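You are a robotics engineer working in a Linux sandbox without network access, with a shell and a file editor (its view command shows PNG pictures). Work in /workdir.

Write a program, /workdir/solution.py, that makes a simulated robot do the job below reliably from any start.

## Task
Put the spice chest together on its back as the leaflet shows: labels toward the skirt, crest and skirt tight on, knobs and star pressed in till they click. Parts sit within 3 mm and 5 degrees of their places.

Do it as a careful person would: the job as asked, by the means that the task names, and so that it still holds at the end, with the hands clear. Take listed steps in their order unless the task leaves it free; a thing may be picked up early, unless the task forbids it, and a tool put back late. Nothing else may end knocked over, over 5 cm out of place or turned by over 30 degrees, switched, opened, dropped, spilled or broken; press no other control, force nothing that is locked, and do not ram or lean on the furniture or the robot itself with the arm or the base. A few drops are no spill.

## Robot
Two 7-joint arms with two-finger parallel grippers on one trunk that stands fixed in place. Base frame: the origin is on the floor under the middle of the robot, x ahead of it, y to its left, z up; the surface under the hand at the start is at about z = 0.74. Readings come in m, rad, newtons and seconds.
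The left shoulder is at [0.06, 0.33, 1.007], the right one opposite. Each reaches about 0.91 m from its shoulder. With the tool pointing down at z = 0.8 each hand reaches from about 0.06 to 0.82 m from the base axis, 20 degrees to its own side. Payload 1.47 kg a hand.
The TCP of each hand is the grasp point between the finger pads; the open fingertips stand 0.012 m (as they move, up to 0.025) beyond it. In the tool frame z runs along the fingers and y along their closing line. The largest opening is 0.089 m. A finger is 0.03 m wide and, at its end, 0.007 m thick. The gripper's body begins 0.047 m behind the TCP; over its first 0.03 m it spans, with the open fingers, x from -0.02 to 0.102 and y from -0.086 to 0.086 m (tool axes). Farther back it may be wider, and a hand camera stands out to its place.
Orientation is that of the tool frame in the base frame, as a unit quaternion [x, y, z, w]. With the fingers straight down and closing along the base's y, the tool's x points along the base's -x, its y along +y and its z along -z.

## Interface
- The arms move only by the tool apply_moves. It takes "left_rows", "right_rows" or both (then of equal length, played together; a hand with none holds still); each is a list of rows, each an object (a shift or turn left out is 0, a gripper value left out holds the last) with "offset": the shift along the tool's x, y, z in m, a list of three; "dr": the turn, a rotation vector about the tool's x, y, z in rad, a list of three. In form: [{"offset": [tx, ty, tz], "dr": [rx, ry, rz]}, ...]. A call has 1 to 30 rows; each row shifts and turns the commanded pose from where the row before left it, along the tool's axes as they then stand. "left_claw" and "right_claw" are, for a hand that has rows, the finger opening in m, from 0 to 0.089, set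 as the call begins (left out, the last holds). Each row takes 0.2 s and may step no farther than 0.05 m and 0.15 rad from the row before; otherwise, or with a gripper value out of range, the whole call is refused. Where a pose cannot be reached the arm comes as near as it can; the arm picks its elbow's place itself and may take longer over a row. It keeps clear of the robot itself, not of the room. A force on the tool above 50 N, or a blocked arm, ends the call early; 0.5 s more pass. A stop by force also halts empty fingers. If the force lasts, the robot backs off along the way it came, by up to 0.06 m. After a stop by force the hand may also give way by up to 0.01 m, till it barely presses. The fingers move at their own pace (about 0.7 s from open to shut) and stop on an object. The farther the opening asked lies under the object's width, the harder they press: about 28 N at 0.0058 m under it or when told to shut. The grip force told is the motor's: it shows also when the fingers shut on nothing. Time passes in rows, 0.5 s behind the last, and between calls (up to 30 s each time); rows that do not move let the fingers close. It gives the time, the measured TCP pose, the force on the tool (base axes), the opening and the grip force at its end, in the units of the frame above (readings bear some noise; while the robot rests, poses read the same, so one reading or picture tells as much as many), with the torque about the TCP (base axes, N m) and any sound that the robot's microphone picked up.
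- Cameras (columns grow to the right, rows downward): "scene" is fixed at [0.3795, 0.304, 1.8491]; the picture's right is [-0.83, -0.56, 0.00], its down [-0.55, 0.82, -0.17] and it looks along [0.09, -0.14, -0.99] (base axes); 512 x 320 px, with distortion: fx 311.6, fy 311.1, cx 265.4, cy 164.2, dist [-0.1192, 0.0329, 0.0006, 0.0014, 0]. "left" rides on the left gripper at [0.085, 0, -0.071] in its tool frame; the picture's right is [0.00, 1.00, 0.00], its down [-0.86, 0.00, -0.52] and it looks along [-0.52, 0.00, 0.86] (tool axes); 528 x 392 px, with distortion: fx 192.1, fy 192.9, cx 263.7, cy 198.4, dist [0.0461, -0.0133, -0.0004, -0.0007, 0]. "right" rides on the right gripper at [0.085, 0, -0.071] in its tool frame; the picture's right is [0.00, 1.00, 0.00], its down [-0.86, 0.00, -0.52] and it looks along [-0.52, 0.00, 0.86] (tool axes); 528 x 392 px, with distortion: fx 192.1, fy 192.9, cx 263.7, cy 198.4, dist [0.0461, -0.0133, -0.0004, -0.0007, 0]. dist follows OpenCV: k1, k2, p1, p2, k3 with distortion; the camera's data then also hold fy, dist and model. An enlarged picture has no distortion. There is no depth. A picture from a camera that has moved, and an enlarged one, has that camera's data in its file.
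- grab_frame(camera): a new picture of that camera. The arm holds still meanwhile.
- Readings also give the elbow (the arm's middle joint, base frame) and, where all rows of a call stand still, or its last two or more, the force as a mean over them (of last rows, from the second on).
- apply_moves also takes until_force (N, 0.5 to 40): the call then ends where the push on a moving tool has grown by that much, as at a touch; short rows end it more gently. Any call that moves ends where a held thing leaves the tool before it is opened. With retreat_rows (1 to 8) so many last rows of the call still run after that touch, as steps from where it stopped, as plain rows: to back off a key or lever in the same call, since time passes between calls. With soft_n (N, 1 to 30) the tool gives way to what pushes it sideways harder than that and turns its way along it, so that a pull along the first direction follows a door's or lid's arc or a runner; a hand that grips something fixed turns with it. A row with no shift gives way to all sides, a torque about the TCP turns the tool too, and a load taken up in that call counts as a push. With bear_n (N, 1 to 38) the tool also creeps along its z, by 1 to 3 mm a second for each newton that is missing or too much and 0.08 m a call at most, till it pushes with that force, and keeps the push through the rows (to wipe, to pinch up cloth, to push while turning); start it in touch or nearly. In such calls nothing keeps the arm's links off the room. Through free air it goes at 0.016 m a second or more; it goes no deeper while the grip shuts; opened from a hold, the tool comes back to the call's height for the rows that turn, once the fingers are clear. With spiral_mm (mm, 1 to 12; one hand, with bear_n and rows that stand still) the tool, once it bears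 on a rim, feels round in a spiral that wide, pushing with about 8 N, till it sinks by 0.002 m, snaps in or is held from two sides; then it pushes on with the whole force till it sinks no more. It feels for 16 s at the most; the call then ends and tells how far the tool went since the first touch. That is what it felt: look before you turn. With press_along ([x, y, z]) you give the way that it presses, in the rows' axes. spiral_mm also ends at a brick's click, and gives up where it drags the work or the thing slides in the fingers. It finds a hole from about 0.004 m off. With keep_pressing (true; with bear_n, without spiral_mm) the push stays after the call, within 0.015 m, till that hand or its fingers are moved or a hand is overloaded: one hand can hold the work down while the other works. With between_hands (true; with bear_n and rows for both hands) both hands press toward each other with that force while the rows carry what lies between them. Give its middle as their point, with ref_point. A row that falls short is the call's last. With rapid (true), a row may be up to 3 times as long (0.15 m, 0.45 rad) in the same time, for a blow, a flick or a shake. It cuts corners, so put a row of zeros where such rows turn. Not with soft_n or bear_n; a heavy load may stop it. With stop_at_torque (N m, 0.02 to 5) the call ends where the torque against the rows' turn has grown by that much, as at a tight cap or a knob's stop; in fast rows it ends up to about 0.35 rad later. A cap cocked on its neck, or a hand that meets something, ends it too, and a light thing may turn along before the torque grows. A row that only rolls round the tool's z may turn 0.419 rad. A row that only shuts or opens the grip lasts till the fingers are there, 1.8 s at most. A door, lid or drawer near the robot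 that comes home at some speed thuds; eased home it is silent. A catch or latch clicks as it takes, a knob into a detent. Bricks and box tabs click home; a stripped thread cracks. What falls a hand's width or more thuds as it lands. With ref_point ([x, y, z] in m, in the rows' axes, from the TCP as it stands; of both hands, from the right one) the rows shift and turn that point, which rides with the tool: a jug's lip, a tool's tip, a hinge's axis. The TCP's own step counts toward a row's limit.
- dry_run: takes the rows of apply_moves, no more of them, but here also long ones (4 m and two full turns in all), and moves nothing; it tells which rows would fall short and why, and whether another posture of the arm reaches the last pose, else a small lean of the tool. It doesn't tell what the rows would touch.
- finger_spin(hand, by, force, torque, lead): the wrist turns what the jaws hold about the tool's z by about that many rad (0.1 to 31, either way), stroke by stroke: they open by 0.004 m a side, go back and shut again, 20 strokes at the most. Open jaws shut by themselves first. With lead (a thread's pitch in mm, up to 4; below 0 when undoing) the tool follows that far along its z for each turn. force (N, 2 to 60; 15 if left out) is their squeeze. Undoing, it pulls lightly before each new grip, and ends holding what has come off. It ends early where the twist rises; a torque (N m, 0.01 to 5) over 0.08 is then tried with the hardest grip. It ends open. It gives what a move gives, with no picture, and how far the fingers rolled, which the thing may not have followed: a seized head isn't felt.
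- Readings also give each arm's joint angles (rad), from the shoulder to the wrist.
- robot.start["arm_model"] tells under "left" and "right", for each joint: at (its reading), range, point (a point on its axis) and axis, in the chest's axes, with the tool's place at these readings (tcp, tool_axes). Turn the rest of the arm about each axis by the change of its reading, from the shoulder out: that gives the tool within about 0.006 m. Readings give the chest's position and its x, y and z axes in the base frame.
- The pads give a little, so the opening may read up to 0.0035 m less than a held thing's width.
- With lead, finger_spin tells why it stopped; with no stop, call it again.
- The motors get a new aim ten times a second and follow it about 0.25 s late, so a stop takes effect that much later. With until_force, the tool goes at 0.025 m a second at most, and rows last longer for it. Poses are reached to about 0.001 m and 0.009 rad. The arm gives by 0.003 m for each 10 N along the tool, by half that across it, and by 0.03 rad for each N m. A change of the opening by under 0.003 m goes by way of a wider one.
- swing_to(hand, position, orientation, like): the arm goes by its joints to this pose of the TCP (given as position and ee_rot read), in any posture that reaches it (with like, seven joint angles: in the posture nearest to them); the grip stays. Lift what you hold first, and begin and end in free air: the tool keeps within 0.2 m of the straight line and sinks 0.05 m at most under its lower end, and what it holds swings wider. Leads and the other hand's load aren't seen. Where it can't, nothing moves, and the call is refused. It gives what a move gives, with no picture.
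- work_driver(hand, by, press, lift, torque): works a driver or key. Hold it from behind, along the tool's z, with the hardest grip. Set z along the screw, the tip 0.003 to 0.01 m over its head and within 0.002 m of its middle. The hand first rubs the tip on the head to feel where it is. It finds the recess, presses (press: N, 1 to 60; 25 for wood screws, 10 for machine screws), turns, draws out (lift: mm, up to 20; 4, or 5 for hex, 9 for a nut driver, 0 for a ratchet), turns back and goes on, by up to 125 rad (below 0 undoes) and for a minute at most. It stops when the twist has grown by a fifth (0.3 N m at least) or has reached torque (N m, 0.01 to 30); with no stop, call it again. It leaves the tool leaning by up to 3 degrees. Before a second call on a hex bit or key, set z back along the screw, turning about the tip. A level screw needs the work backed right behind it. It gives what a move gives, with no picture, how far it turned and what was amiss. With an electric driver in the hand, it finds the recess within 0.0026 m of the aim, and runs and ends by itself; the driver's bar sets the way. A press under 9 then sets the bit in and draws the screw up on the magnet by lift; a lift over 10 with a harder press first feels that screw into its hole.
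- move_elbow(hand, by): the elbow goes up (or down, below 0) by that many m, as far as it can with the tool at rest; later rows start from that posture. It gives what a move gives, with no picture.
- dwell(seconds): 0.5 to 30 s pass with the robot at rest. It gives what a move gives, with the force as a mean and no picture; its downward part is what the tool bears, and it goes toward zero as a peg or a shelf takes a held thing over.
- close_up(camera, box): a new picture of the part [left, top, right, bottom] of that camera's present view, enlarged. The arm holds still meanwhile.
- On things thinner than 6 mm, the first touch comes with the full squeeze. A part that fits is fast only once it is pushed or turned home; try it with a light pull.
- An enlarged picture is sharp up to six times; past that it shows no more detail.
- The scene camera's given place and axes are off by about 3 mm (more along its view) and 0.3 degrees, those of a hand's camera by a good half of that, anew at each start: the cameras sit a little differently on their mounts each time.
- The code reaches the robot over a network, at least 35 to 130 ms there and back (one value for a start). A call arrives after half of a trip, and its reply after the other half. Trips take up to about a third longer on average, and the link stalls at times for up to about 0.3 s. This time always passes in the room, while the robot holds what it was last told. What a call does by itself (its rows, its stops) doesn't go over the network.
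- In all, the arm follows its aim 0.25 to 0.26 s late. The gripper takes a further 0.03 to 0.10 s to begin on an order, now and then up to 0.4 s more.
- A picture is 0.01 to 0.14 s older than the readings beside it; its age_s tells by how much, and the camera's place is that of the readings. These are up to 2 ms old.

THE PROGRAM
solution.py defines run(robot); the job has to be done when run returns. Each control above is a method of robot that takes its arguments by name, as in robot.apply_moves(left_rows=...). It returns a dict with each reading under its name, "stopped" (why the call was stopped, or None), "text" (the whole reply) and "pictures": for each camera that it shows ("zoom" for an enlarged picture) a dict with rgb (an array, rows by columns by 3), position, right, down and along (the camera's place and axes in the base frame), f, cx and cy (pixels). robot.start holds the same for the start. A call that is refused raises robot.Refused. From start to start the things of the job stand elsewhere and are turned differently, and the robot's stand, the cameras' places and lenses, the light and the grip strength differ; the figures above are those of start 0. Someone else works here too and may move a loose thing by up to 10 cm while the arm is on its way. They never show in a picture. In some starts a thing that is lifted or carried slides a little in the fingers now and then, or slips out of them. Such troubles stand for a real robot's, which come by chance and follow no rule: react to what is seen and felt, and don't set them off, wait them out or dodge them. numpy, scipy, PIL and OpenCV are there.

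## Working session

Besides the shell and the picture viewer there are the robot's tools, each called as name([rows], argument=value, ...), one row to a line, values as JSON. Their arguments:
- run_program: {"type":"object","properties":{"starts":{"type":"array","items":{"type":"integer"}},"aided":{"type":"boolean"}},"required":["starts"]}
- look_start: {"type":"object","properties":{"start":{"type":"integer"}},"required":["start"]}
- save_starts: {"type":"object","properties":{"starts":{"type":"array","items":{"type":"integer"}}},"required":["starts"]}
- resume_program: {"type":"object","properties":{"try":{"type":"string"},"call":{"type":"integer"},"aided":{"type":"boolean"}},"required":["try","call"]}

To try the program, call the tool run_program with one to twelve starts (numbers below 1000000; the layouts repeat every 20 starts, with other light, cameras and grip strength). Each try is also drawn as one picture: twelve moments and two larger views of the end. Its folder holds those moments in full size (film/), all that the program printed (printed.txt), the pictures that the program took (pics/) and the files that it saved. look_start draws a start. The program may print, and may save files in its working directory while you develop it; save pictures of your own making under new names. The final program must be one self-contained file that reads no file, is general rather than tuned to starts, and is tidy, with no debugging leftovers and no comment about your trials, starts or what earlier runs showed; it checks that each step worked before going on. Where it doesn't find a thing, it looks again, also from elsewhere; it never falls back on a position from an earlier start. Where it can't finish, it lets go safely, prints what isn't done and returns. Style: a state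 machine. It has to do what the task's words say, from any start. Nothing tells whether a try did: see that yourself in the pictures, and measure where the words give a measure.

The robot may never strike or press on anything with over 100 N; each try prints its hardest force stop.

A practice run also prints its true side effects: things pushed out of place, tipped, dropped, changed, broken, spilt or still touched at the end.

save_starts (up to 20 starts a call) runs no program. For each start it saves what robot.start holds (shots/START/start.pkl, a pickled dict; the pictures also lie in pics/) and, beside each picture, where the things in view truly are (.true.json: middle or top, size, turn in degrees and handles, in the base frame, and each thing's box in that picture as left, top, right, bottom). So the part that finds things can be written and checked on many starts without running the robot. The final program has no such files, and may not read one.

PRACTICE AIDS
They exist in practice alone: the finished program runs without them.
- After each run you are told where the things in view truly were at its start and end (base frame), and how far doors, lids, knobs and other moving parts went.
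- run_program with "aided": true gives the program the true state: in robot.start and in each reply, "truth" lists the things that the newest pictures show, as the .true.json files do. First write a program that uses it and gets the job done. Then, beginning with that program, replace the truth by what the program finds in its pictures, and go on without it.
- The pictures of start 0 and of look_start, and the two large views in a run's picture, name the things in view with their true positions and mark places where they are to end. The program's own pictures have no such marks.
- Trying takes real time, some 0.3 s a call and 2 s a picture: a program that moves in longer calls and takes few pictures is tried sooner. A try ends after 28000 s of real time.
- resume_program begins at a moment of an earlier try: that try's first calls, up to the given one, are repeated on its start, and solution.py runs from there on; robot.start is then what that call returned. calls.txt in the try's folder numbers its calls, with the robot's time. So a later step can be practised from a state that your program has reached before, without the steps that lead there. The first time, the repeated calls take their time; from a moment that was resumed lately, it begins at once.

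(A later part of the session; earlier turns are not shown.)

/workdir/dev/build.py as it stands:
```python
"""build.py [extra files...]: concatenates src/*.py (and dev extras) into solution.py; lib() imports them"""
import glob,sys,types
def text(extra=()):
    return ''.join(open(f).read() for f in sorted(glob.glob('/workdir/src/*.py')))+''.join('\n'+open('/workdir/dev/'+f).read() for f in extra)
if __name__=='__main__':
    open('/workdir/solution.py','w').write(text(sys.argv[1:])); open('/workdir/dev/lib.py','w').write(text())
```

```bash
cd /workdir && cat src/40_vision.py
```

```text
# ---------------------------------------------------------------------------------------------
# Vision
# ---------------------------------------------------------------------------------------------

TONE_LOW, TONE_STEP, TONE_BINS = np.array([-2.2, -0.5, -1.5]), np.array([0.1, 0.03, 0.035]), (32, 62, 62)


def colour_table():
    """For each bin of tones: how well it agrees with each colour of the palette, from -1 to 1."""
    tones = TONE_LOW + (np.indices(TONE_BINS).reshape(3, -1).T + 0.5) * TONE_STEP
    distance = np.stack([norm((tones - mean) / spread) for mean, spread in PALETTE.values()], -1)
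    nearest = np.minimum(distance.min(-1, keepdims=True), 3.5)
    agreement = np.clip(1 - (distance - nearest) / 1.2, -1, 1)
    return np.c_[agreement, np.zeros(len(tones))].astype(np.float32)


AGREEMENT = colour_table()


def tones_of(rgb):
    mix = np.array([[1 / 3, 1 / 3, 1 / 3], [1, -1, 0], [0, -1, 1]], np.float32)
    return cv2.transform(np.log(rgb.astype(np.float32) + 6), mix)


def sample(image, pixels):
    """Interpolated values of an image at pixels (n, m, 2)."""
    return cv2.remap(image, np.float32(pixels), None, cv2.INTER_LINEAR, borderMode=cv2.BORDER_REPLICATE)


@dataclass(eq=False)
class Lens:
    """What is learnt about a camera: how it really sits on its mount, and how it sees the table top."""
    error: np.ndarray = field(default_factory=lambda: np.eye(4))
    table: np.ndarray = field(default_factory=lambda: np.array([4.7, -0.17, 0.09]))


class View:
    """One picture with its camera, and the hands and their loads as they stood at the time."""

    COARSE = 4

    def __init__(self, picture, lens):
        self.rgb, self.lens = picture['rgb'], lens
        self.hands, self.loads = [], {}
        axes = np.c_[picture['right'], picture['down'], picture['along']]
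        self.given = pose(picture['position'], Rotation.from_matrix(axes).as_matrix())
        self.focal = np.array([picture['f'], picture.get('fy', picture['f'])])
        self.centre = np.array([picture['cx'], picture['cy']])
        self.distortion = np.array(picture.get('dist', np.zeros(5)), float)
        self.size = np.array(self.rgb.shape[1::-1])
        self.cache = {}

    @property
    def frame(self):
        return self.given @ self.lens.error

    def remember(self, key, make):
        if key not in self.cache:
            self.cache[key] = make()
        return self.cache[key]

    def project(self, points):
        """Pixels of points, and which of them lie in the picture."""
        frame = self.frame
        local = (points - frame[:3, 3]) @ frame[:3, :3]
        depth = np.maximum(local[..., 2], 1e-3)
        x, y = np.clip(local[..., 0] / depth, -1.6, 1.6), np.clip(local[..., 1] / depth, -1.6, 1.6)
        if self.distortion.any():
            k1, k2, p1, p2, k3 = self.distortion
            r = x * x + y * y
            gain = 1 + r * (k1 + r * (k2 + r * k3)) + 2 * (p1 * y + p2 * x)
            x, y = x * gain + p2 * r, y * gain + p1 * r
        u, v = x * self.focal[0] + self.centre[0], y * self.focal[1] + self.centre[1]
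        inside = (local[..., 2] > 0.02) & (u > 1) & (v > 1) & (u < self.size[0] - 2) & (v < self.size[1] - 2)
        return np.stack([u, v], -1), inside

    def local_rays(self, pixels):
        matrix = np.array([[self.focal[0], 0, self.centre[0]], [0, self.focal[1], self.centre[1]], [0, 0, 1]])
        flat = cv2.undistortPoints(np.reshape(pixels, (-1, 1, 2)).astype(float), matrix, self.distortion)
        return unit(np.c_[flat[:, 0], np.ones(len(flat))]).reshape(np.shape(pixels)[:-1] + (3,))

    def grain(self, point):
        """The size of a pixel at that point."""
        return abs((point - self.frame[:3, 3]) @ self.frame[:3, 2]) / self.focal[0]

    def tones(self):
        return cv2.GaussianBlur(tones_of(self.rgb), (0, 0), 0.7)

    def table_tones(self, expected, tolerance):
        """The tones of those pixels that probably show the table top."""
        tones = tones_of(self.rgb[:self.size[1] * 3 // 4:5, ::5]).reshape(-1, 3)
        return tones[(np.abs(tones - expected) < (0.9, tolerance, tolerance)).all(-1)]

    def bins(self):
        """Each pixel's row in the table of colours."""
        def make():
            table = self.table_tones(self.lens.table, 0.06)
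            level = np.percentile(table[:, 0], 60) if len(table) > 400 else self.lens.table[0]
            reference = np.r_[np.clip(level, self.lens.table[0] - 0.2, self.lens.table[0] + 0.4), self.lens.table[1:]]
            index = ((self.tones() - np.float32(reference + TONE_LOW)) / np.float32(TONE_STEP)).astype(np.int32)
            return np.ravel_multi_index(np.moveaxis(index, -1, 0), TONE_BINS, mode='clip').astype(np.int32)
        return self.remember('bins', make)

    def layer(self, body, frame):
        """A coarse rendering of one body: its window in the picture, distances and colours."""
        def make():
            grid = np.stack(np.meshgrid(*[np.arange(0, n, self.COARSE) + 1.5 for n in self.size]), -1)
            rays = self.remember('rays', lambda: np.float32(self.local_rays(grid)))
            eye = inverse(frame) @ self.frame
            towards = (body.middle - eye[:3, 3]) @ eye[:3, :3]
            cone = np.sqrt(1 - (body.radius / norm(towards)) ** 2) if norm(towards) > body.radius else -1
            cells = np.flatnonzero(rays @ unit(towards) > cone)
            hits = body.pierce(eye[:3, 3], rotate(eye, rays.reshape(-1, 3)[cells]))
            hits[hits < 0] = np.inf
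            met = np.isfinite(hits).any(-1)
            return cells[met], hits[met].min(-1), body.tints[hits[met].argmin(-1)]
        return self.remember((body, (inverse(frame) @ self.frame).tobytes()), make)

    def backdrop(self, others):
        """Coarse pictures of the distance to, and the colour of, the robot and other known things."""
        shape = tuple(-(-self.size[::-1] // self.COARSE))
        distance, tint = np.full(shape, 9.0, np.float32), np.full(shape, -1)
        for body, frame in self.hands + others:
            cells, near, colours = self.layer(body, frame)
            front = near < distance.flat[cells]
            distance.flat[cells[front]], tint.flat[cells[front]] = near[front], colours[front]
        return cv2.erode(distance, np.ones((3, 3), np.uint8)), tint


class Edges(NamedTuple):
    """Points on a shape's edges, and for each the edges that a picture shows near to it."""
    points: np.ndarray
    across: np.ndarray          # the way across the edge
    offsets: np.ndarray         # distances along that way
    strength: np.ndarray        # how clear an edge lies at each distance
    outline: np.ndarray         # whether the point is on an outline
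    grain: np.ndarray           # the size of a pixel there

    @classmethod
    def join(cls, many):
        return cls(*map(np.concatenate, zip(*many)))

    def motions(self, centre, axes):
        """How each point moves across its edge with shifts along, and turns about, axes through a centre."""
        return np.c_[self.across @ axes, np.cross(self.points - centre, self.across) @ axes]

    def settle(self, motions, reach, slack, change):
        """The step of some numbers, which should stay within about the slack, that brings the points onto edges.

        Also tells how well each point then lies on one. The numbers have already moved by the change.
        """
        finest, step = np.maximum(0.3 * MM, 0.55 * self.grain), np.zeros(len(slack))
        for share in (0.7, 0.5, 0.35, 0.25, 0.15, 0.1, 0.1):
            miss = self.offsets - (motions @ step)[:, None]
            pull = self.strength * np.exp(-0.5 * (miss / np.maximum(share * reach, finest)[:, None]) ** 2)
            mass = pull.sum(-1) + 1e-9
            weight = mass / (mass + 0.3) * np.where(self.outline, 1, 0.5) / (3 * finest) ** 2
            step += np.linalg.solve(motions.T @ (weight[:, None] * motions) + np.diag(slack ** -2.0),
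                                    motions.T @ (weight * np.sum(pull * miss, -1) / mass) - (change + step) / slack ** 2)
        return step, np.max(self.strength * np.exp(-0.5 * (miss / (1.6 * finest[:, None])) ** 2), -1)


class Sight:
    """A view as it is used to find one thing among known others."""

    def __init__(self, view, others):
        self.view, self.eye = view, view.frame[:3, 3]
        self.distance, self.tint = view.backdrop(others)

    def lookup(self, points):
        """For points: pixel rows and columns, whether they can be seen, and the colour known behind."""
        pixels, inside = self.view.project(points)
        column, row = np.moveaxis(np.where(inside[..., None], pixels + 0.5, 0).astype(int), -1, 0)
        cell = row // View.COARSE, column // View.COARSE
        return row, column, inside & (norm(points - self.eye) < self.distance[cell] + 4 * MM), self.tint[cell]

    def agreement(self, points, tints):
        """How well the colours at points agree with those given, and where that says anything."""
        row, column, seen, behind = self.lookup(points)
        telling = seen & (behind != tints)
        return AGREEMENT[self.view.bins()[row, column], tints] * telling, telling

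    def coverage(self, shape, poses):
        """For each pose, roughly: the agreeing less the disagreeing share of the surface."""
        eyes = place(inverse(poses), self.eye[None])
        faces, tints = shape.faces[::3], shape.face_tints[::3]
        facing = np.maximum(np.sum(unit(eyes - shape.middle) * faces[:, 1], -1), 0)
        return np.average(self.agreement(place(poses, faces[:, 0]), tints)[0], -1, facing + 1e-6)

    def visible_edges(self, shape, frame):
        """The edge samples that the shape doesn't hide itself, and which of all are on an outline."""
        eye = place(inverse(frame), self.eye[None])[0]
        point, tangent, first, second = np.swapaxes(shape.edges, 0, 1)
        outline = np.sum((eye - point) * first, -1) * np.sum((eye - point) * second, -1) < 0
        chosen = np.flatnonzero((outline | shape.sharp) & (norm(np.cross(unit(eye - point), tangent)) > 0.3))
        return chosen[shape.shows(point[chosen], eye)], outline

    def probes(self, shape, frame):
        """Points of the shape that should show a colour (weight over 0) and points round it that should not."""
        eye = place(inverse(frame), self.eye[None])[0]
        facing = np.sum(unit(eye - shape.faces[:, 0]) * shape.faces[:, 1], -1)
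        faces = np.flatnonzero(facing > 0.1)
        faces = faces[shape.shows(shape.faces[faces, 0], eye)]
        edges, outline = self.visible_edges(shape, frame)
        edges = edges[outline[edges]][::2]
        point, tangent, first, second = np.swapaxes(shape.edges[edges], 0, 1)
        out = unit(np.cross(point - eye, tangent))
        out *= np.sign(np.sum(out * (first + second), -1, keepdims=True)) * (1.2 * MM + 0.02 * shape.radius)
        rim = np.isinf(shape.pierce(eye, point + out - eye)).all(-1)
        band = np.full(rim.sum(), 0.5 / max(rim.sum(), 1))
        return (np.concatenate([shape.faces[faces, 0], (point - out)[rim], (point + out)[rim]]),
                np.concatenate([shape.face_tints[faces], shape.edge_tints[edges][rim], shape.edge_tints[edges][rim]]),
                np.concatenate([facing[faces] / facing[faces].sum(), band, -band]))

    def colour_match(self, shape, frame):
        """The agreeing less the disagreeing share of the visible surface, and the share that tells anything."""
        points, tints, weights = self.probes(shape, frame)
        agreement, telling = self.agreement(place(frame, points), tints)
        return agreement @ np.maximum(weights, 0) / 1.5, telling @ np.maximum(weights, 0) / 1.5

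    def edge_profiles(self, shape, frame, reach):
        """The shape's visible edges with what the picture shows across them; None if there are hardly any."""
        chosen, outline = self.visible_edges(shape, frame)
        world, tangent = place(frame, shape.edges[:, 0]), shape.edges[:, 1]
        chosen = chosen[self.lookup(world[chosen])[2]]
        if len(chosen) < 6:
            return None
        world, tangent = world[chosen], rotate(frame, tangent[chosen])
        across = unit(np.cross(world - self.eye, tangent))
        grain = max(self.view.grain(world.mean(0)), reach / 14)
        offsets = np.linspace(-1, 1, 41) * (reach + 2 * grain)
        line = world[:, None] + offsets[:, None] * across[:, None]
        tones = self.view.remember('tones', self.view.tones)
        profile = np.mean([sample(tones, self.view.project(line + s * grain * tangent[:, None])[0])
                           for s in (-0.8, 0.8)], 0)
        width = 0.6 * grain / (offsets[1] - offsets[0])
        slope = ndimage.gaussian_filter1d(profile, width, axis=1, order=1, mode='nearest') * 3.5 * width
        step = norm(slope * (1, 1.6, 1.6))
        peak = (step >= ndimage.maximum_filter1d(step, 3, axis=1)) & (np.abs(offsets) < offsets[-1] - grain)
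        strength = peak * step ** 2 / (step ** 2 + 0.07 ** 2)
        rise, bend = np.gradient(step, axis=1), np.diff(step, 2, axis=1, prepend=0, append=0)
        fine = np.clip(-rise / np.minimum(bend, -1e-6), -0.5, 0.5) * (offsets[1] - offsets[0])
        return Edges(world, across, offsets + fine, strength, outline[chosen], np.full(len(chosen), grain))


@dataclass
class Fit:
    """A pose, with how well the pictures bear it out."""
    frame: np.ndarray
    outline: float = 0.0        # the share of its edges that were found
    colour: float = 0.0         # the agreement of its colours
    pinned: float = 0.0         # the share of its edges found, counting those that fix the pose

    @property
    def merit(self):
        return self.outline + 0.4 * self.colour

    @property
    def good(self):
        return self.outline > 0.5 and self.colour > -0.15 and self.merit > 0.73

    @property
    def sure(self):
        """Good enough for a thing that wasn't expected there."""
        return self.outline > 0.55 and self.colour > 0.2 and self.merit > 0.78


CONVINCING = 0.97


def about(centre, axes, change):
    """The motion that shifts and turns by the change, in these axes and about this centre."""
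    pivot = pose(centre, axes)
    return pivot @ twist(change) @ inverse(pivot)


def fit_edges(shape, frame, sights, axes, slack, reaches=(4 * MM, 1.5 * MM)):
    """Moves a pose, by about the slack (six numbers in those axes), till the shape's edges lie on the pictures'."""
    start, change = frame, np.zeros(6)
    centre = place(start, shape.middle[None])[0]
    for reach in reaches:
        profiles = [found for found in (sight.edge_profiles(shape, frame, reach) for sight in sights) if found]
        if not profiles:
            return Fit(start)
        edges = Edges.join(profiles)
        motions = edges.motions(centre, axes)
        step, found = edges.settle(motions, reach, slack, change)
        change += step
        frame = about(centre, axes, change) @ start
    agreeing, telling = np.sum([sight.colour_match(shape, frame) for sight in sights], 0)
    return Fit(frame, np.average(found, weights=np.where(edges.outline, 1, 0.3)), agreeing / (telling + 0.05),
               np.average(found, weights=norm(motions * slack) ** 2))


def distinct(shape, poses, scores, count, spacing):
    """The best of the poses, leaving out those that bring the shape near to where a better one has it."""
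    marks = place(poses, shape.middle + shape.radius * np.array([X, Y, Z, -X]) * 0.7)
    chosen, scores = [], scores.copy()
    while len(chosen) < count and np.isfinite(scores.max()):
        chosen.append(scores.argmax())
        scores[norm(marks - marks[chosen[-1]]).max(-1) < spacing] = -np.inf
    return poses[chosen]


def match_colours(shape, poses, sights, axes, free, step, count):
    """Climbs from the best of the poses, along three free motions, to where the colours agree most."""
    moves = np.zeros((27, 6))
    moves[:, free] = list(itertools.product((0, -1, 1), repeat=3))
    moves[:, 3:] /= shape.radius
    steps = step * 0.65 ** np.arange(max(2, np.log(0.9 * MM / step) / np.log(0.65)))
    rough = np.sum([sight.coverage(shape, poses) for sight in sights], 0)
    peaks, heights = [], []
    for frame in distinct(shape, poses, rough, 2 * count, 1.5 * step):
        for i, size in enumerate(steps):
            if i % 3 == 0:
                probes = [sight.probes(shape, frame) for sight in sights]
            tried = about(place(frame, shape.middle[None])[0], axes, moves * size) @ frame
            scores = np.sum([sight.agreement(place(tried, points), tints)[0] @ weights
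                             for sight, (points, tints, weights) in zip(sights, probes)], 0)
            frame = tried[scores.argmax()]
        peaks.append(frame)
        heights.append(scores.max())
    return distinct(shape, np.array(peaks), np.array(heights), count, 3 * MM)
```

```bash
cd /workdir && cat dev/mock.py && cat src/30_shapes.py | sed -n 1,265p
```

```text
"""oracle mock: python mock.py 0,1,2 [v]"""
import os; os.environ['OMP_NUM_THREADS']='1'
from vt import *
import lib,sys,traceback
V=len(sys.argv)>2
class Refused(Exception): pass
class Fake:
    Refused=Refused
    def __init__(s,n):
        f=run_dir(n)+'/start.pkl'
        s.start=pickle.load(open(f if os.path.exists(f) else f'/workdir/shots/{n}/start.pkl','rb')); s.state={k:v for k,v in s.start.items() if k.startswith(('left_','right_'))}
        s.t=0; s.calls=0; s.pics=0; s.job=None; s.warn=[]
    def tool(s,h): return pose(s.state[h+'_position'],Rotation.from_quat(s.state[h+'_ee_rot']).as_matrix())
    def set(s,h,T): s.state[h+'_joint angles']=getattr(s.job.rig,h).chain.solve(T[None])[0][0].tolist(); s.state[h+'_position']=T[:3,3].tolist(); s.state[h+'_ee_rot']=Rotation.from_matrix(T[:3,:3]).as_quat().tolist()
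    def reply(s,text=''): s.calls+=1; s.t+=.1; return {**s.state,'stopped':None,'text':text,'time':s.t}
    def check(s,h,path,what):
        J=s.job; arm=getattr(J.rig,h)
        good=arm.chain.solve(path[-1:])[1]
        if not good.all(): s.warn.append(f'{s.now} {what} {h} unreachable {show(path[-1]@DOWN)}')
        if J.scene.bare is None or s.now in('PLACE','PRESS','PUSH'): return
        but=[J.part] if s.now=='GRIP' and J.part else []
        with (J.part.by_itself() if but and not J.part.held else contextlib.nullcontext()): H=J.scene.heights(but)
        hd=Hand.at(s.state[h+'_grip_width']); pts=np.r_[hd.finger_points,hd.palm_points]
        if arm.load and s.now!='GRIP': pts=np.r_[pts,place(inverse(arm.hold.tool),arm.load.shape.edges[:,0])]
        d=Relief.depth(H,place(path,pts))[1:].max(initial=-1); u=Relief.depth(J.scene.unknown,place(path,pts))[1:].max(initial=-1)
        if d>0.0005 or u>0.0005: s.warn.append(f'{s.now} {J.part and J.part.name} {what} {h} hits {d*1000:.1f} unknown {u*1000:.1f}')
    def apply_moves(s,**k):
        h='left' if 'left_rows' in k else 'right'; T=s.tool(h); P=[T]; text=''
        for r in k[h+'_rows']:
            if norm(np.array(r['offset']))>.05 or norm(np.array(r['dr']))>.15: raise RuntimeError('row too long')
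            T=T@twist(np.r_[r['offset'],r['dr']]); P.append(T); s.t+=max(.2,norm(np.array(r['offset']))/.025 if 'until_force' in k else 0)
        s.t+=.5
        if h+'_claw' in k:
            c=k[h+'_claw']; s.state[h+'_grip_width']=s.job.stance.grip.width if c==0 and s.now=='GRIP' else c; s.t+=.4*(len(P)==2)
        s.check(h,np.array(P),'rows'); s.set(h,T)
        if s.now=='PRESS': text='heard: snap'
        return s.reply(text)
    def swing_to(s,hand,position,orientation,like):
        arm=getattr(s.job.rig,hand); q0=arm.chain.solve(s.tool(hand)[None])[0][0]; q1=np.array(like)
        s.check(hand,arm.chain.forward(np.linspace(q0,q1,20))[0],'swing'); s.t+=1.2+np.abs(q1-q0).max()/.9
        s.set(hand,pose(position,Rotation.from_quat(orientation).as_matrix())); return s.reply()
    def pic(s,h):
        p=dict(s.start['pictures'][h]); F=s.tool(h)@getattr(s.job.rig,h).mount
        p['position'],p['right'],p['down'],p['along']=F[:3,3],F[:3,0],F[:3,1],F[:3,2]; s.pics+=1; s.t+=.8; return p
    def grab_frame(s,camera): return {'pictures':{camera:s.pic(camera)}}
    def close_up(s,camera,box): return {'pictures':{'zoom':s.pic(camera)}}
def trial(n):
    d=pickle.load(open(f'/tmp/scene{n}.pkl','rb')); R=Fake(n); J=R.job=Job(R); S=J.scene
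    def map_table(views): S.bare,S.unknown=d['bare'],d['unknown']
    def review(views,region=None):
        if J.surveys and J.part and J.part.frame is None: raise RuntimeError('lost')
    def hunt_lost(views,region=None,but=()):
        if not J.surveys:
            for t,f in zip(S.things,d['frames']):
                t.local=f
                if f is None and t in S.knobs: print('  missing',t.name); J.done.add(t); S.knobs.remove(t); S.pegs.remove(t)
    S.map_table,S.review,S.hunt_lost,S.adjust=map_table,review,hunt_lost,lambda *a: None
    S.confirm=S.identify=lambda t,v: True
    S.refit=lambda t,v,frame=None,**k: Fit(t.frame,1,1)
    S.fit_in_hand=lambda t,v,tool: Fit(t.frame,1,1)
    lib.calibrate=lambda *a: True
    moves=[]; cpu=collections.Counter()
    for st in State:
        def wrapper(f=getattr(J,st.name.lower()),st=st):
            R.now=st.name; t0=time.process_time()
            if st is State.PLACE:
                c=J.stance; moves.append(f"{J.part.name.split()[0]}{'' if c.spot in J.goals else '*'}:{c.arm.side[0]}{round(lean(c.tool@DOWN)/DEG) or ''}"+(f"^{c.lift*1000:.0f}" if c.lift else ''))
            if st is State.GRIP: c=J.stance; moves.append(f"<{round(lean(c.tool@DOWN)/DEG) or ''}"+(f"/{c.spot.cost:.1f}" if c.spot.cost else '')+'>')
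            try: return f()
            finally:
                dt=time.process_time()-t0; cpu[st.name]+=dt
                if V and (dt>1 or sys.argv[2]=='vv'): print('   ',st.name,J.part and J.part.name,round(dt,1))
        setattr(J,st.name.lower(),wrapper)
    try: J.run()
    except Exception: traceback.print_exc(limit=-4)
    print(n,'time',round(R.t),'calls',R.calls,'pics',R.pics,'cpu',{k:round(v) for k,v in cpu.items() if v>2}); print('  ',' '.join(moves).replace('> ','>').replace('<>',''))
    for w in R.warn[:6]: print('   !',w)
    if len(R.warn)>6: print('   ! ...',len(R.warn))
    return J
if __name__=='__main__':
    for n in map(int,sys.argv[1].split(',')): trial(n)


# ---------------------------------------------------------------------------------------------
# Shapes: everything is a union of convex solids, written down in millimetres
# ---------------------------------------------------------------------------------------------

class Solid:
    """The convex hull of some points. A decal is only a mark on another solid's surface."""

    def __init__(self, points, colour, decal=False):
        self.hull = ConvexHull(np.asarray(points, float) * MM)
        self.planes = np.unique(self.hull.equations.round(6), axis=0)
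        self.colour, self.decal = colour, decal

    def moved(self, frame):
        return Solid(place(frame, self.hull.points) / MM, self.colour, self.decal)

    def contains(self, points):
        return (points @ self.planes[:, :3].T + self.planes[:, 3] < 1e-6).all(-1)

    def edges(self, spacing):
        """Rows of point, tangent and the normals of the two faces that meet there."""
        hull, rows = self.hull, []
        for face, neighbours in enumerate(hull.neighbors):
            for corner, other in enumerate(neighbours):
                first, second = hull.equations[[face, other], :3]
                if face < other and first @ second < 0.9999:
                    a, b = hull.points[np.delete(hull.simplices[face], corner)]
                    count = int(norm(b - a) / spacing + 0.7)
                    rows += [[a + (b - a) * (i + 0.5) / count, unit(b - a), first, second] for i in range(count)]
        return np.reshape(rows, (-1, 4, 3))

    def faces(self, area, random):
        """Rows of point and normal, each for that much of the surface."""
        corners = self.hull.points[self.hull.simplices]
        sizes = norm(np.cross(corners[:, 1] - corners[:, 0], corners[:, 2] - corners[:, 0])) / 2
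        face = np.searchsorted(np.cumsum(sizes), np.arange(area / 2, sizes.sum(), area))
        points = np.einsum('nk,nkj->nj', random.dirichlet(np.ones(3), len(face)), corners[face])
        return np.stack([points, self.hull.equations[face, :3]], 1)


def box(x, y, z, colour, decal=False):
    """A box from three ranges; a single number stands for the range from minus to plus that."""
    ranges = [(-r, r) if np.isscalar(r) else r for r in (x, y, z)]
    return Solid(list(itertools.product(*ranges)), colour, decal)


def prism(outline, z, colour):
    return Solid([(x, y, height) for x, y in outline for height in z], colour)


def lathe(profile, colour, centre=(0, 0, 0), axes=(X, Y, Z), sides=20, decal=False):
    """A solid of revolution from (radius, height) pairs."""
    angles = np.arange(sides) * 2 * np.pi / sides
    points = [(r * np.cos(a), r * np.sin(a), height) for r, height in profile for a in angles]
    return Solid(np.array(points) @ np.array(axes) + centre, colour, decal)


def hole(x, y, z, radius):
    return lathe([(radius, 0), (radius, 0.2)], 'any', (x, y, z), sides=10, decal=True)


class Body:
    """A union of solids that rays can be cast at."""

    def __init__(self, solids):
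        bulk = [solid for solid in solids if not solid.decal]
        self.planes = np.concatenate([solid.planes for solid in bulk]).astype(np.float32)
        self.first_plane = np.cumsum([0] + [len(solid.planes) for solid in bulk[:-1]])
        self.tints = np.array([COLOUR[solid.colour] for solid in bulk])
        points = np.concatenate([solid.hull.points for solid in bulk])
        self.corners = points[ConvexHull(points).vertices]
        self.middle = (points.min(0) + points.max(0)) / 2
        self.radius = norm(points - self.middle).max()

    def pierce(self, origins, directions, margin=0.0):
        """Where each ray enters each solid (grown by the margin); infinite where it misses."""
        normals = self.planes[:, :3].T
        height = np.float32(origins) @ normals + (self.planes[:, 3] - np.float32(margin))
        rate = np.float32(directions) @ normals
        rate = np.where(np.abs(rate) < 1e-7, np.float32(1e-7), rate)
        at = -height / rate
        enter = np.maximum.reduceat(np.where(rate < 0, at, -np.inf), self.first_plane, -1)
        leave = np.minimum.reduceat(np.where(rate > 0, at, np.inf), self.first_plane, -1)
        return np.where((enter < leave) & (leave > 0), enter, np.inf)

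    def shows(self, points, eye):
        """Which points of its surface the body doesn't hide from the eye."""
        return np.isinf(self.pierce(points, eye - points, -0.15 * MM)).all(-1)


class Shape(Body):
    """A body with the samples that it is recognised by. Its first solid has its main colour."""

    def __init__(self, solids, spacing):
        super().__init__(solids)
        self.solids, self.spacing, self.colour = solids, spacing, solids[0].colour
        random = np.random.default_rng(0)
        area = sum(solid.hull.area for solid in solids) / 500
        edges, faces = [], []
        for solid in solids:
            others = [other for other in solids if other is not solid]

            def in_the_open(points):
                return ~np.any([other.contains(points) for other in others] + [np.zeros(len(points), bool)], 0)

            rows = solid.edges(spacing * MM)
            point, _, first, second = np.swapaxes(rows, 0, 1)
            edges.append(rows[in_the_open(point + 0.1 * MM * (first - 0.3 * second))
                              & in_the_open(point + 0.1 * MM * (second - 0.3 * first))])
            rows = solid.faces(area, random)
            faces.append(rows[in_the_open(rows[:, 0] + 0.1 * MM * rows[:, 1])])
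        tints = [COLOUR[solid.colour] for solid in solids]
        self.edges, self.edge_tints = np.concatenate(edges), np.repeat(tints, [len(rows) for rows in edges])
        self.faces, self.face_tints = np.concatenate(faces), np.repeat(tints, [len(rows) for rows in faces])
        self.sharp = np.sum(self.edges[:, 2] * self.edges[:, 3], -1) < 0.9
        self.heart = self.faces[self.face_tints == COLOUR[self.colour], 0].mean(0)

    def joined(self, pieces):
        """This shape together with others, given as pairs of shape and pose."""
        return Shape(self.solids + [solid.moved(frame) for shape, frame in pieces for solid in shape.solids],
                     self.spacing)


# Colours as (log brightness, log red over green, log blue over green), less those of the table
# top: mean and spread.
PALETTE = {
    'table': ((-0.15, 0.00, 0.00), (0.35, 0.045, 0.045)),
    'dark': ((-0.95, 0.19, -0.11), (0.30, 0.060, 0.060)),
    'wood': ((-0.10, 0.40, -0.44), (0.35, 0.060, 0.090)),
    'red': ((-0.50, 1.00, -0.19), (0.30, 0.150, 0.100)),
    'yellow': ((-0.15, 0.44, -0.97), (0.30, 0.070, 0.150)),
    'green': ((-0.27, -0.04, -0.36), (0.30, 0.060, 0.070)),
    'blue': ((-0.42, -0.11, 0.32), (0.30, 0.080, 0.080)),
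    'cream': ((0.30, 0.21, -0.20), (0.30, 0.050, 0.075)),
    'brown': ((-0.48, 0.47, -0.35), (0.25, 0.060, 0.060)),
}
COLOUR = {name: index for index, name in enumerate([*PALETTE, 'any'])}

CASE_TOP = 62 * MM
CASE_FLOOR = 6 * MM
CASE_SIDE, CASE_INSIDE = 65 * MM, 50 * MM
GROOVE = 31.7 * MM
CELL_X, CELL_Y = 63.4 * MM, 26.5 * MM
DRAWER_HEIGHT = 68 * MM
BOARD_THICKNESS = 16 * MM
PEG = 8 * MM


def case_shape():
    solids = [box(102.5, 65, (0, 6), 'dark')]
    for s in (-1, 1):
        solids += [box(102.5, (53 * s, 65 * s), (6, 62), 'dark'), box((94.8 * s, 102.5 * s), 53, (6, 62), 'dark')]
        solids += [box(x, (50 * s, 53 * s), (6, 61.7), 'dark') for x in ((-94.8, -35.1), 28.3, (35.1, 94.8))]
        solids += [box((91.8 * s, 94.8 * s), y, (6, 61.7), 'dark') for y in ((-50, -3.4), (3.4, 50))]
    return Shape(solids, 6)


def long_divider_shape():
    teeth = [box(x, 3, (28, 56), 'wood') for x in ((-94, -35.3), 28.1, (35.3, 94))]
    return Shape([box(94, 3, (0, 28), 'wood')] + teeth, 4)


def short_divider_shape():
    legs = [box((3.5 * s, 53 * s), 3, (0, 28), 'wood') for s in (-1, 1)]
    return Shape([box(53, 3, (28, 56), 'wood')] + legs, 3)


CREST_OUTLINE = [(0, 56), (5, 55.4), (10, 53.9), (20, 49), (40, 35), (50, 29), (60, 25), (68, 24), (80, 26.3),
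                 (102.5, 31.2)]
SKIRT_OUTLINE = [(0, 33.8), (5, 31.3), (15, 24.5), (20, 22), (27, 21), (40, 22.3), (60, 26.5), (80, 32), (92, 34.3),
                 (102.5, 35)]


def board_shape(profile, marks=()):
    """A crest or skirt from one half of its outline; the origin is mid the edge with the dowels."""
    outline = [(-x, y) for x, y in profile[:0:-1]] + profile
    strips = [prism([(a[0], 0), (b[0], 0), b, a], (0, 16), 'dark') for a, b in zip(outline, outline[1:])]
    dowels = [lathe([(3.1, 0), (3.1, 8.5), (2, 10)], 'wood', (x, 0, 8), (X, Z, -Y), sides=12) for x in (-64, 64)]
    return Shape(strips + dowels + list(marks), 4)


def drawer_shape(colour):
    """A drawer on its back, with the label toward its -y."""
    tray = [(s * (27.9 - inset), y, z) for s in (-1, 1) for inset, z in ((2.2, 0), (0, 4.5), (0, 56))
            for y in (-22.7 + inset, 20.7 - inset)]
    rails = [box((24 * s, 27.9 * s), (20.7, 22.7), (12, 56), 'wood') for s in (-1, 1)]
    marks = [box(20, (-22.2, -11.2), (68, 68.2), 'cream', decal=True), hole(0, 4, 68, 5)]
    return Shape([box(30, 25, (56, 68), colour), Solid(tray, 'wood')] + rails + marks, 3)


def peg_solid():
    return lathe([(2.3, 0), (3.4, 1.5), (3.4, 8)], 'wood', sides=12)


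def knob_shape():
    head = lathe([(5.5, 12.5), (9.7, 16), (9.7, 24.5), (6, 28)], 'dark')
    return Shape([head, lathe([(6.75, 8), (5.5, 12.5)], 'dark'), peg_solid()], 1.5)


def star_shape():
    outline = [(r * np.sin(a), r * np.cos(a)) for r, a in zip([21, 9.5] * 5, np.arange(10) * 36 * DEG)]
    points = [prism([outline[i - 1], outline[i], outline[i + 1]], (8, 20), 'cream') for i in range(0, 10, 2)]
    return Shape([prism(outline[1::2], (8, 20), 'cream')] + points + [peg_solid()], 1.8)


RACK_SLOTS = (44, 0, -44)
RACK_DEPTH = 14 * MM


def rack_shape():
    rails = [box(40, (slot + 3.5 * s, slot + 11 * s), (8, 22), 'wood') for slot in RACK_SLOTS for s in (-1, 1)]
    return Shape([box(40, 58, (0, 8), 'wood')] + rails, 6)


STAND_HOLES = [(0, 75)] + [(x, y) for y in (8, -40, -88) for x in (25, -25)]
STAND_TOP = 18 * MM


def stand_shape():
    return Shape([box(42, 110, (0, 18), 'wood')] + [hole(x, y, 18, 4) for x, y in STAND_HOLES], 4)


def fingertip(width):
    """How far the fingertips stand beyond the TCP at that opening."""
    return np.sqrt(0.056 ** 2 - (width / 2 - 0.009) ** 2) - 0.031


def finger_solids(width):
    pad, tip = width / 2 / MM, fingertip(width) / MM
    solids = []
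    for s in (-1, 1):
        knuckle = [(x, s * y, z) for x in (-11, 11) for y in (pad, pad + 17) for z in (tip - 55, tip - 40)]
        link = [(x, s * y, z) for x in (-14, 14) for y, z in ((50 + 0.82 * pad, tip - 63), (50 + 0.82 * pad, tip - 75), (30, -70))]
        solids += [box(16, (s * pad, s * (pad + 7)), (tip - 40, tip), 'any'),
                   box(7.5, (s * pad, s * (pad + 13)), (tip - 45, tip - 10), 'any'), Solid(knuckle + link, 'any')]
    return solids


def palm_solids():
    return [box(21, 50, (-75, -47), 'any'), box(34, 52, (-150, -75), 'any'), box((68, 103), 18, (-90, -53), 'any'),
            box((30, 100), 20, (-150, -90), 'any'), lathe([(45, -150), (48, -290)], 'any', sides=8)]


class Hand(Body):
    """The gripper with its camera at one opening, and points on it for checking clearances."""

    known = {}

    def __init__(self, width):
        fingers, palm = finger_solids(width), palm_solids()
        super().__init__(fingers + palm)
        self.finger_points = self.wire(fingers, 6 * MM)
        self.palm_points = self.wire(palm, 18 * MM)

    @staticmethod
    def wire(solids, spacing):
        return np.concatenate([np.r_[solid.edges(spacing)[:, 0], solid.hull.points] for solid in solids])

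    @classmethod
    def at(cls, width):
        key = round(width / MM)
        if key not in cls.known:
            cls.known[key] = cls(key * MM)
        return cls.known[key]
```

```bash
cd /workdir && python dev/build.py && cd dev && ls /tmp/scene*.pkl | tr '\n' ' ' && (python mock.py 0,1,2,3,4,5 > /tmp/m1.txt 2>&1 & python mock.py 6,7,8,9,10,14 > /tmp/m2.txt 2>&1; wait); cut -c1-420 /tmp/m1.txt /tmp/m2.txt
```

```text
/tmp/scene0.pkl /tmp/scene1.pkl /tmp/scene10.pkl /tmp/scene14.pkl /tmp/scene2.pkl /tmp/scene3.pkl /tmp/scene4.pkl /tmp/scene5.pkl /tmp/scene6.pkl /tmp/scene7.pkl /tmp/scene8.pkl /tmp/scene9.pkl The spice chest is put together.
0 time 725 calls 328 pics 129 cpu {'SURVEY': 2, 'CHOOSE': 20, 'APPROACH': 17, 'GRIP': 4, 'CARRY': 23, 'PLACE': 5, 'PUSH': 5, 'PRESS': 9}
   case:l long:l short:l^23 short:l^23 crest:l skirt:l red:l^7 <15>blue:l15^23 <15/0.4>cream:l15^23 brown:r^7 <15>yellow:r15^23 <45>green:r45^22 star:l knob:l knob:l knob:l knob:l knob:l <2>knob*:r63 <27>knob:r45^2
The spice chest is put together.
1 time 737 calls 332 pics 131 cpu {'SURVEY': 2, 'CHOOSE': 8, 'APPROACH': 10, 'GRIP': 4, 'CARRY': 12, 'PLACE': 5, 'CHECK': 2, 'PUSH': 4, 'PRESS': 7}
   <15>red*:l15 case:l <15>long:l15 short:l^23 short:l^23 crest:l skirt:l red:l^8 blue:l^7 <15>green:l15^11 brown:l^8 <30>cream:l30^26 <15>yellow:l15^23 star:l knob:l <30>knob:l30^3 knob:l <30>knob:r30^3 <30>knob:r30^3 knob:l
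   ! GRIP knob rows left hits -12.1 unknown 0.5
The spice chest is put together.
2 time 770 calls 342 pics 134 cpu {'CHOOSE': 12, 'APPROACH': 13, 'GRIP': 3, 'CARRY': 13, 'PLACE': 4, 'PUSH': 3, 'PRESS': 6}
   case:l long:l short:l^23 short:l^23 skirt:l green*:l crest:l blue:l^7 green:l^8 red:l^20 brown:r^7 <15>yellow:r15^11 <30>cream:r30^26 <30>star*:r30^4 star:l knob:l <27>knob:r45^2 <15>knob:l15 knob:l knob:l <30>knob:r30^3
The spice chest is put together.
3 time 717 calls 322 pics 126 cpu {'CHOOSE': 7, 'APPROACH': 9, 'GRIP': 3, 'CARRY': 9, 'PLACE': 4, 'PUSH': 4, 'PRESS': 7}
   case:l long:l short:l^22 short:l^22 skirt:l crest:l green:l^7 blue:l^8 <15>red:r15^23 cream:r^8 <30>yellow:r30^26 brown:r^20 star:l knob:l <15>knob:r15 knob:r knob:r <15>knob:l15 <15>knob:r15
The spice chest is put together.
4 time 764 calls 349 pics 136 cpu {'CHOOSE': 16, 'APPROACH': 19, 'GRIP': 3, 'CARRY': 26, 'PLACE': 4, 'CHECK': 2, 'PUSH': 4, 'PRESS': 6}
   green*:l case:l long:l short:l^23 short:l^23 skirt:l crest:l <15>blue:l15^11 <15>brown:r15^11 green:l^8 red:r^8 <30>cream:r30^26 <15>yellow:r15^23 </0.8>star:l </0.8>knob*:l18 knob:l knob:l <27>knob:l45^2 knob:l knob:r <30>knob:r30^3
The spice chest is put together.
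5 time 752 calls 340 pics 136 cpu {'CHOOSE': 17, 'APPROACH': 19, 'GRIP': 3, 'CARRY': 25, 'PLACE': 4, 'PUSH': 4, 'PRESS': 8}
   star*:l case:l <15>long:l15 short:l^23 short:l^23 crest:l skirt:l <15>green:l15^11 blue:l^8 brown:l^8 <45/0.6>red:r45^10 <15>yellow:l15^11 <45/0.4>cream:r45^22 star:l knob:l knob:l <2>knob*:l63 <27>knob:r45^2 <30>knob:l30^3 <15>knob:l15 knob:l
Traceback (most recent call last):
  File "/workdir/dev/lib.py", line 1960, in run
    state = getattr(self, state.name.lower())()
  File "/workdir/dev/mock.py", line 69, in wrapper
    try: return f()
                ~^^
  File "/workdir/dev/lib.py", line 2032, in search
    self.scene.review(views, self.focus + np.array([[-0.17], [0.17]]))
    ~~~~~~~~~~~~~~~~~^^^^^^^^^^^^^^^^^^^^^^^^^^^^^^^^^^^^^^^^^^^^^^^^^
  File "/workdir/dev/mock.py", line 51, in review
    if J.surveys and J.part and J.part.frame is None: raise RuntimeError('lost')
                                                      ^^^^^^^^^^^^^^^^^^^^^^^^^^
RuntimeError: lost
The spice chest is put together.
6 time 715 calls 324 pics 129 cpu {'SURVEY': 4, 'CHOOSE': 14, 'APPROACH': 16, 'GRIP': 5, 'CARRY': 17, 'PLACE': 6, 'PUSH': 6, 'PRESS': 11}
   long:l short:l^23 short:l^23 crest:l red*:l skirt:l green:l^8 blue:l^8 red:l^8 <30>brown:l30^26 <15>yellow*:r15 yellow:l^8 <15>cream:l15^23 <15>star:l15^0 <15>knob:l15 knob:l knob:l <30>knob:l30^3 <27>knob:l45^2 knob:l
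The spice chest is put together.
7 time 777 calls 352 pics 137 cpu {'SURVEY': 2, 'CHOOSE': 10, 'APPROACH': 13, 'GRIP': 4, 'CARRY': 14, 'PLACE': 5, 'PUSH': 5, 'PRESS': 7}
   star*:l case:l long:l short:l^22 short:l^22 red*:l skirt:l crest:l red:l^8 blue:r^8 <30>green:r30^8 <15>cream*:r15 cream:r^8 <15>brown:r15^23 <15>yellow:r15^23 star:l knob:l knob:l <15>knob:r15 <15>knob:r15 <15>knob:r15 <15>knob:r15^2
The spice chest is put together.
8 time 922 calls 425 pics 159 cpu {'CHOOSE': 40, 'APPROACH': 40, 'GRIP': 4, 'CARRY': 57, 'PLACE': 5, 'PUSH': 4, 'PRESS': 6}
   knob*:l knob*:r case:l <16/1.0>long:l15 short:l^23 short:l^23 <15>knob*:l15 crest:l green*:l <15>brown*:l15 skirt:l brown:l^8 <30>blue:r30^14 green:l^8 red:r^7 <15>cream*:r15 cream:r^7 yellow:r^19 star*:r29 <28>star:l knob:l knob:r <15>knob*:r28^0 <2>knob*:r63 <27>knob:l45^2 <15>knob:l15 <15>knob:l15 <15>knob:r15
   ! GRIP rows left unreachable [801.2, 382.1, 798.1, 91.1, 15.6]
   ! GRIP rows left unreachable [801.2, 382.1, 798.1, 91.1, 15.6]
   ! GRIP rows left unreachable [799.5, 382.1, 820.1, 91.1, 15.6]
The spice chest is put together.
9 time 706 calls 319 pics 129 cpu {'SURVEY': 2, 'CHOOSE': 6, 'APPROACH': 8, 'GRIP': 3, 'CARRY': 8, 'PLACE': 4, 'PUSH': 3, 'PRESS': 6}
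   case:l <15>long:l15 short:l^22 short:l^22 crest:l skirt:l blue:l^7 <30>brown:l30^14 <15>red:l15^11 yellow:l^8 <30>cream:l30^26 <30>green*:r30 green:l^20 star:l knob:l knob:l <30>knob:r30^3 knob:l <45>knob:r45 knob:l
yellow drawer: it is not in its place
10 time 384 calls 160 pics 65 cpu {'CHOOSE': 5, 'APPROACH': 5, 'CARRY': 5}
   case:l long:l short:l^23 short:l^23 skirt:l knob*:l crest:l blue:r^7 green:l^8 yellow:l^7
The spice chest is put together.
14 time 759 calls 340 pics 129 cpu {'CHOOSE': 8, 'APPROACH': 9, 'GRIP': 3, 'CARRY': 10, 'PLACE': 4, 'PUSH': 4, 'PRESS': 7}
   case:l long:l short:l^22 short:l^22 crest:l skirt:l <30>red:l30^14 brown:l^7 <15>yellow:l15^11 <15>cream:r15^23 blue:r^19 <30>green*:r30 green:l^20 star:l knob:l <15>knob:r15 knob:l <15>knob:r15 <15>knob:r15^2 knob:l
```

```bash
cd /workdir/dev && sed -i 's/^    S.confirm=S.identify=lambda t,v: True/    S.confirm=S.identify=lambda t,v: True; S.is_turned=lambda t,v: False/' mock.py && python mock.py 10 | cut -c1-420; cat ov.py; python ov.py 021_start41 19,20,24,25 2 1.3 raw
```

```text
The spice chest is put together.
10 time 767 calls 341 pics 134 cpu {'CHOOSE': 12, 'APPROACH': 12, 'GRIP': 3, 'CARRY': 16, 'PLACE': 3, 'PUSH': 3, 'PRESS': 6}
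   case:l long:l short:l^23 short:l^23 skirt:l knob*:l crest:l blue:r^7 green:l^8 yellow:l^7 <30>cream:l30^26 <15>red:r15^16 brown:l^20 star:l knob:l knob:l knob:l knob:l knob:l <2>knob*:l63 <27>knob:l45^2
"""ov.py RUN ids cols scale [raw]: views with the believed scene drawn in"""
from vt import *
import sys
ims=[];ids=[int(a) for a in sys.argv[2].split(',')]
for i in ids:
    S,(v,)=replay(sys.argv[1],[i]); ims.append(big(v) if len(sys.argv)>5 else overlay(S,v))
mont(ims,int(sys.argv[3]),scale=float(sys.argv[4]),labels=ids)
```

View /tmp/a.png

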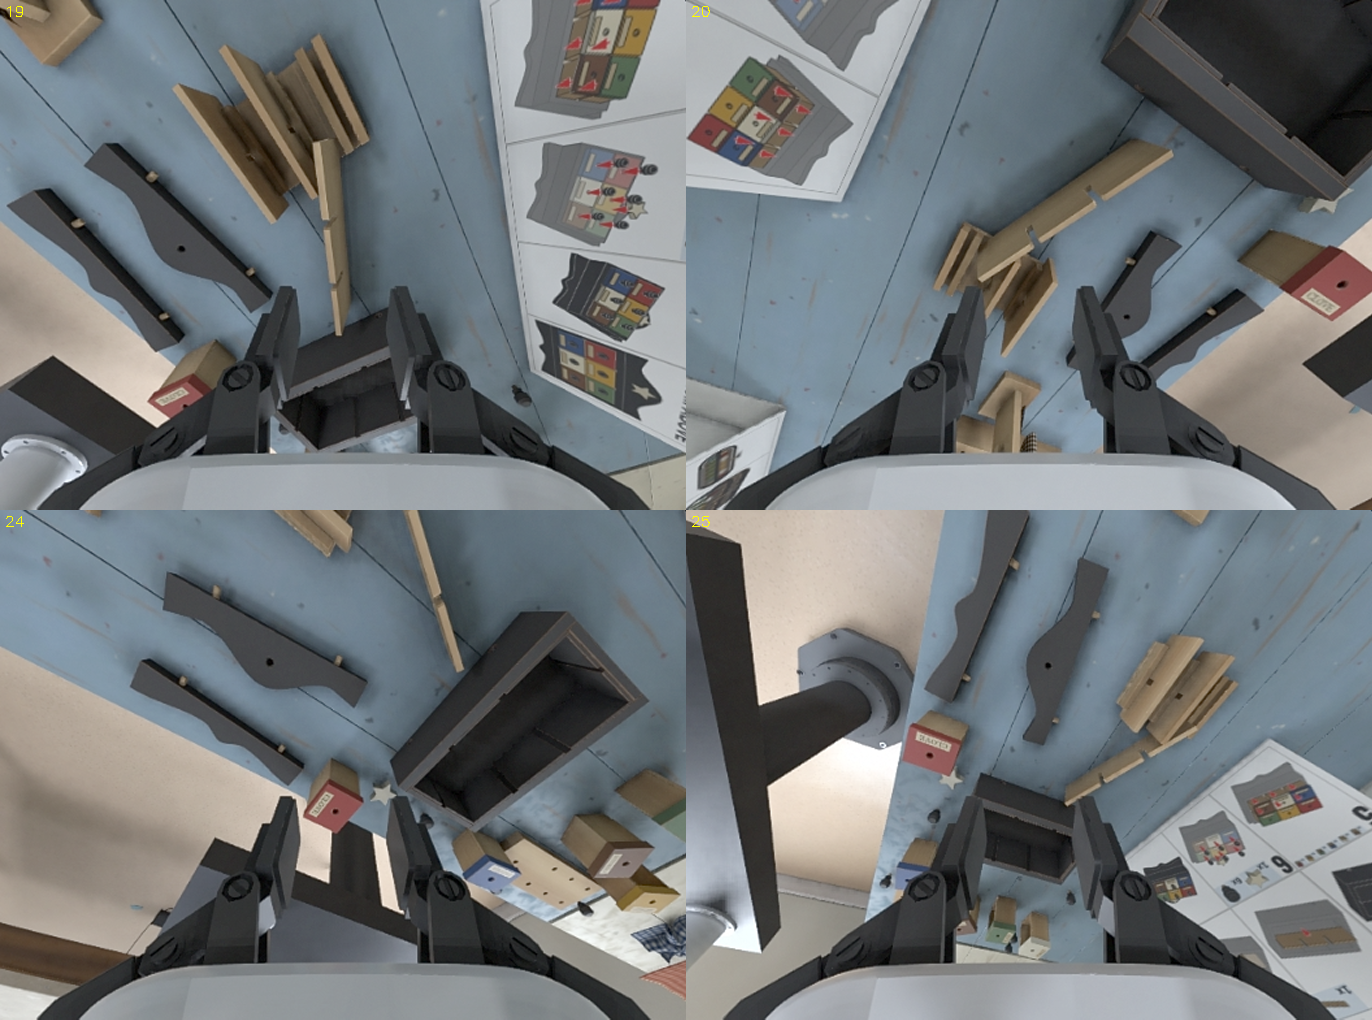

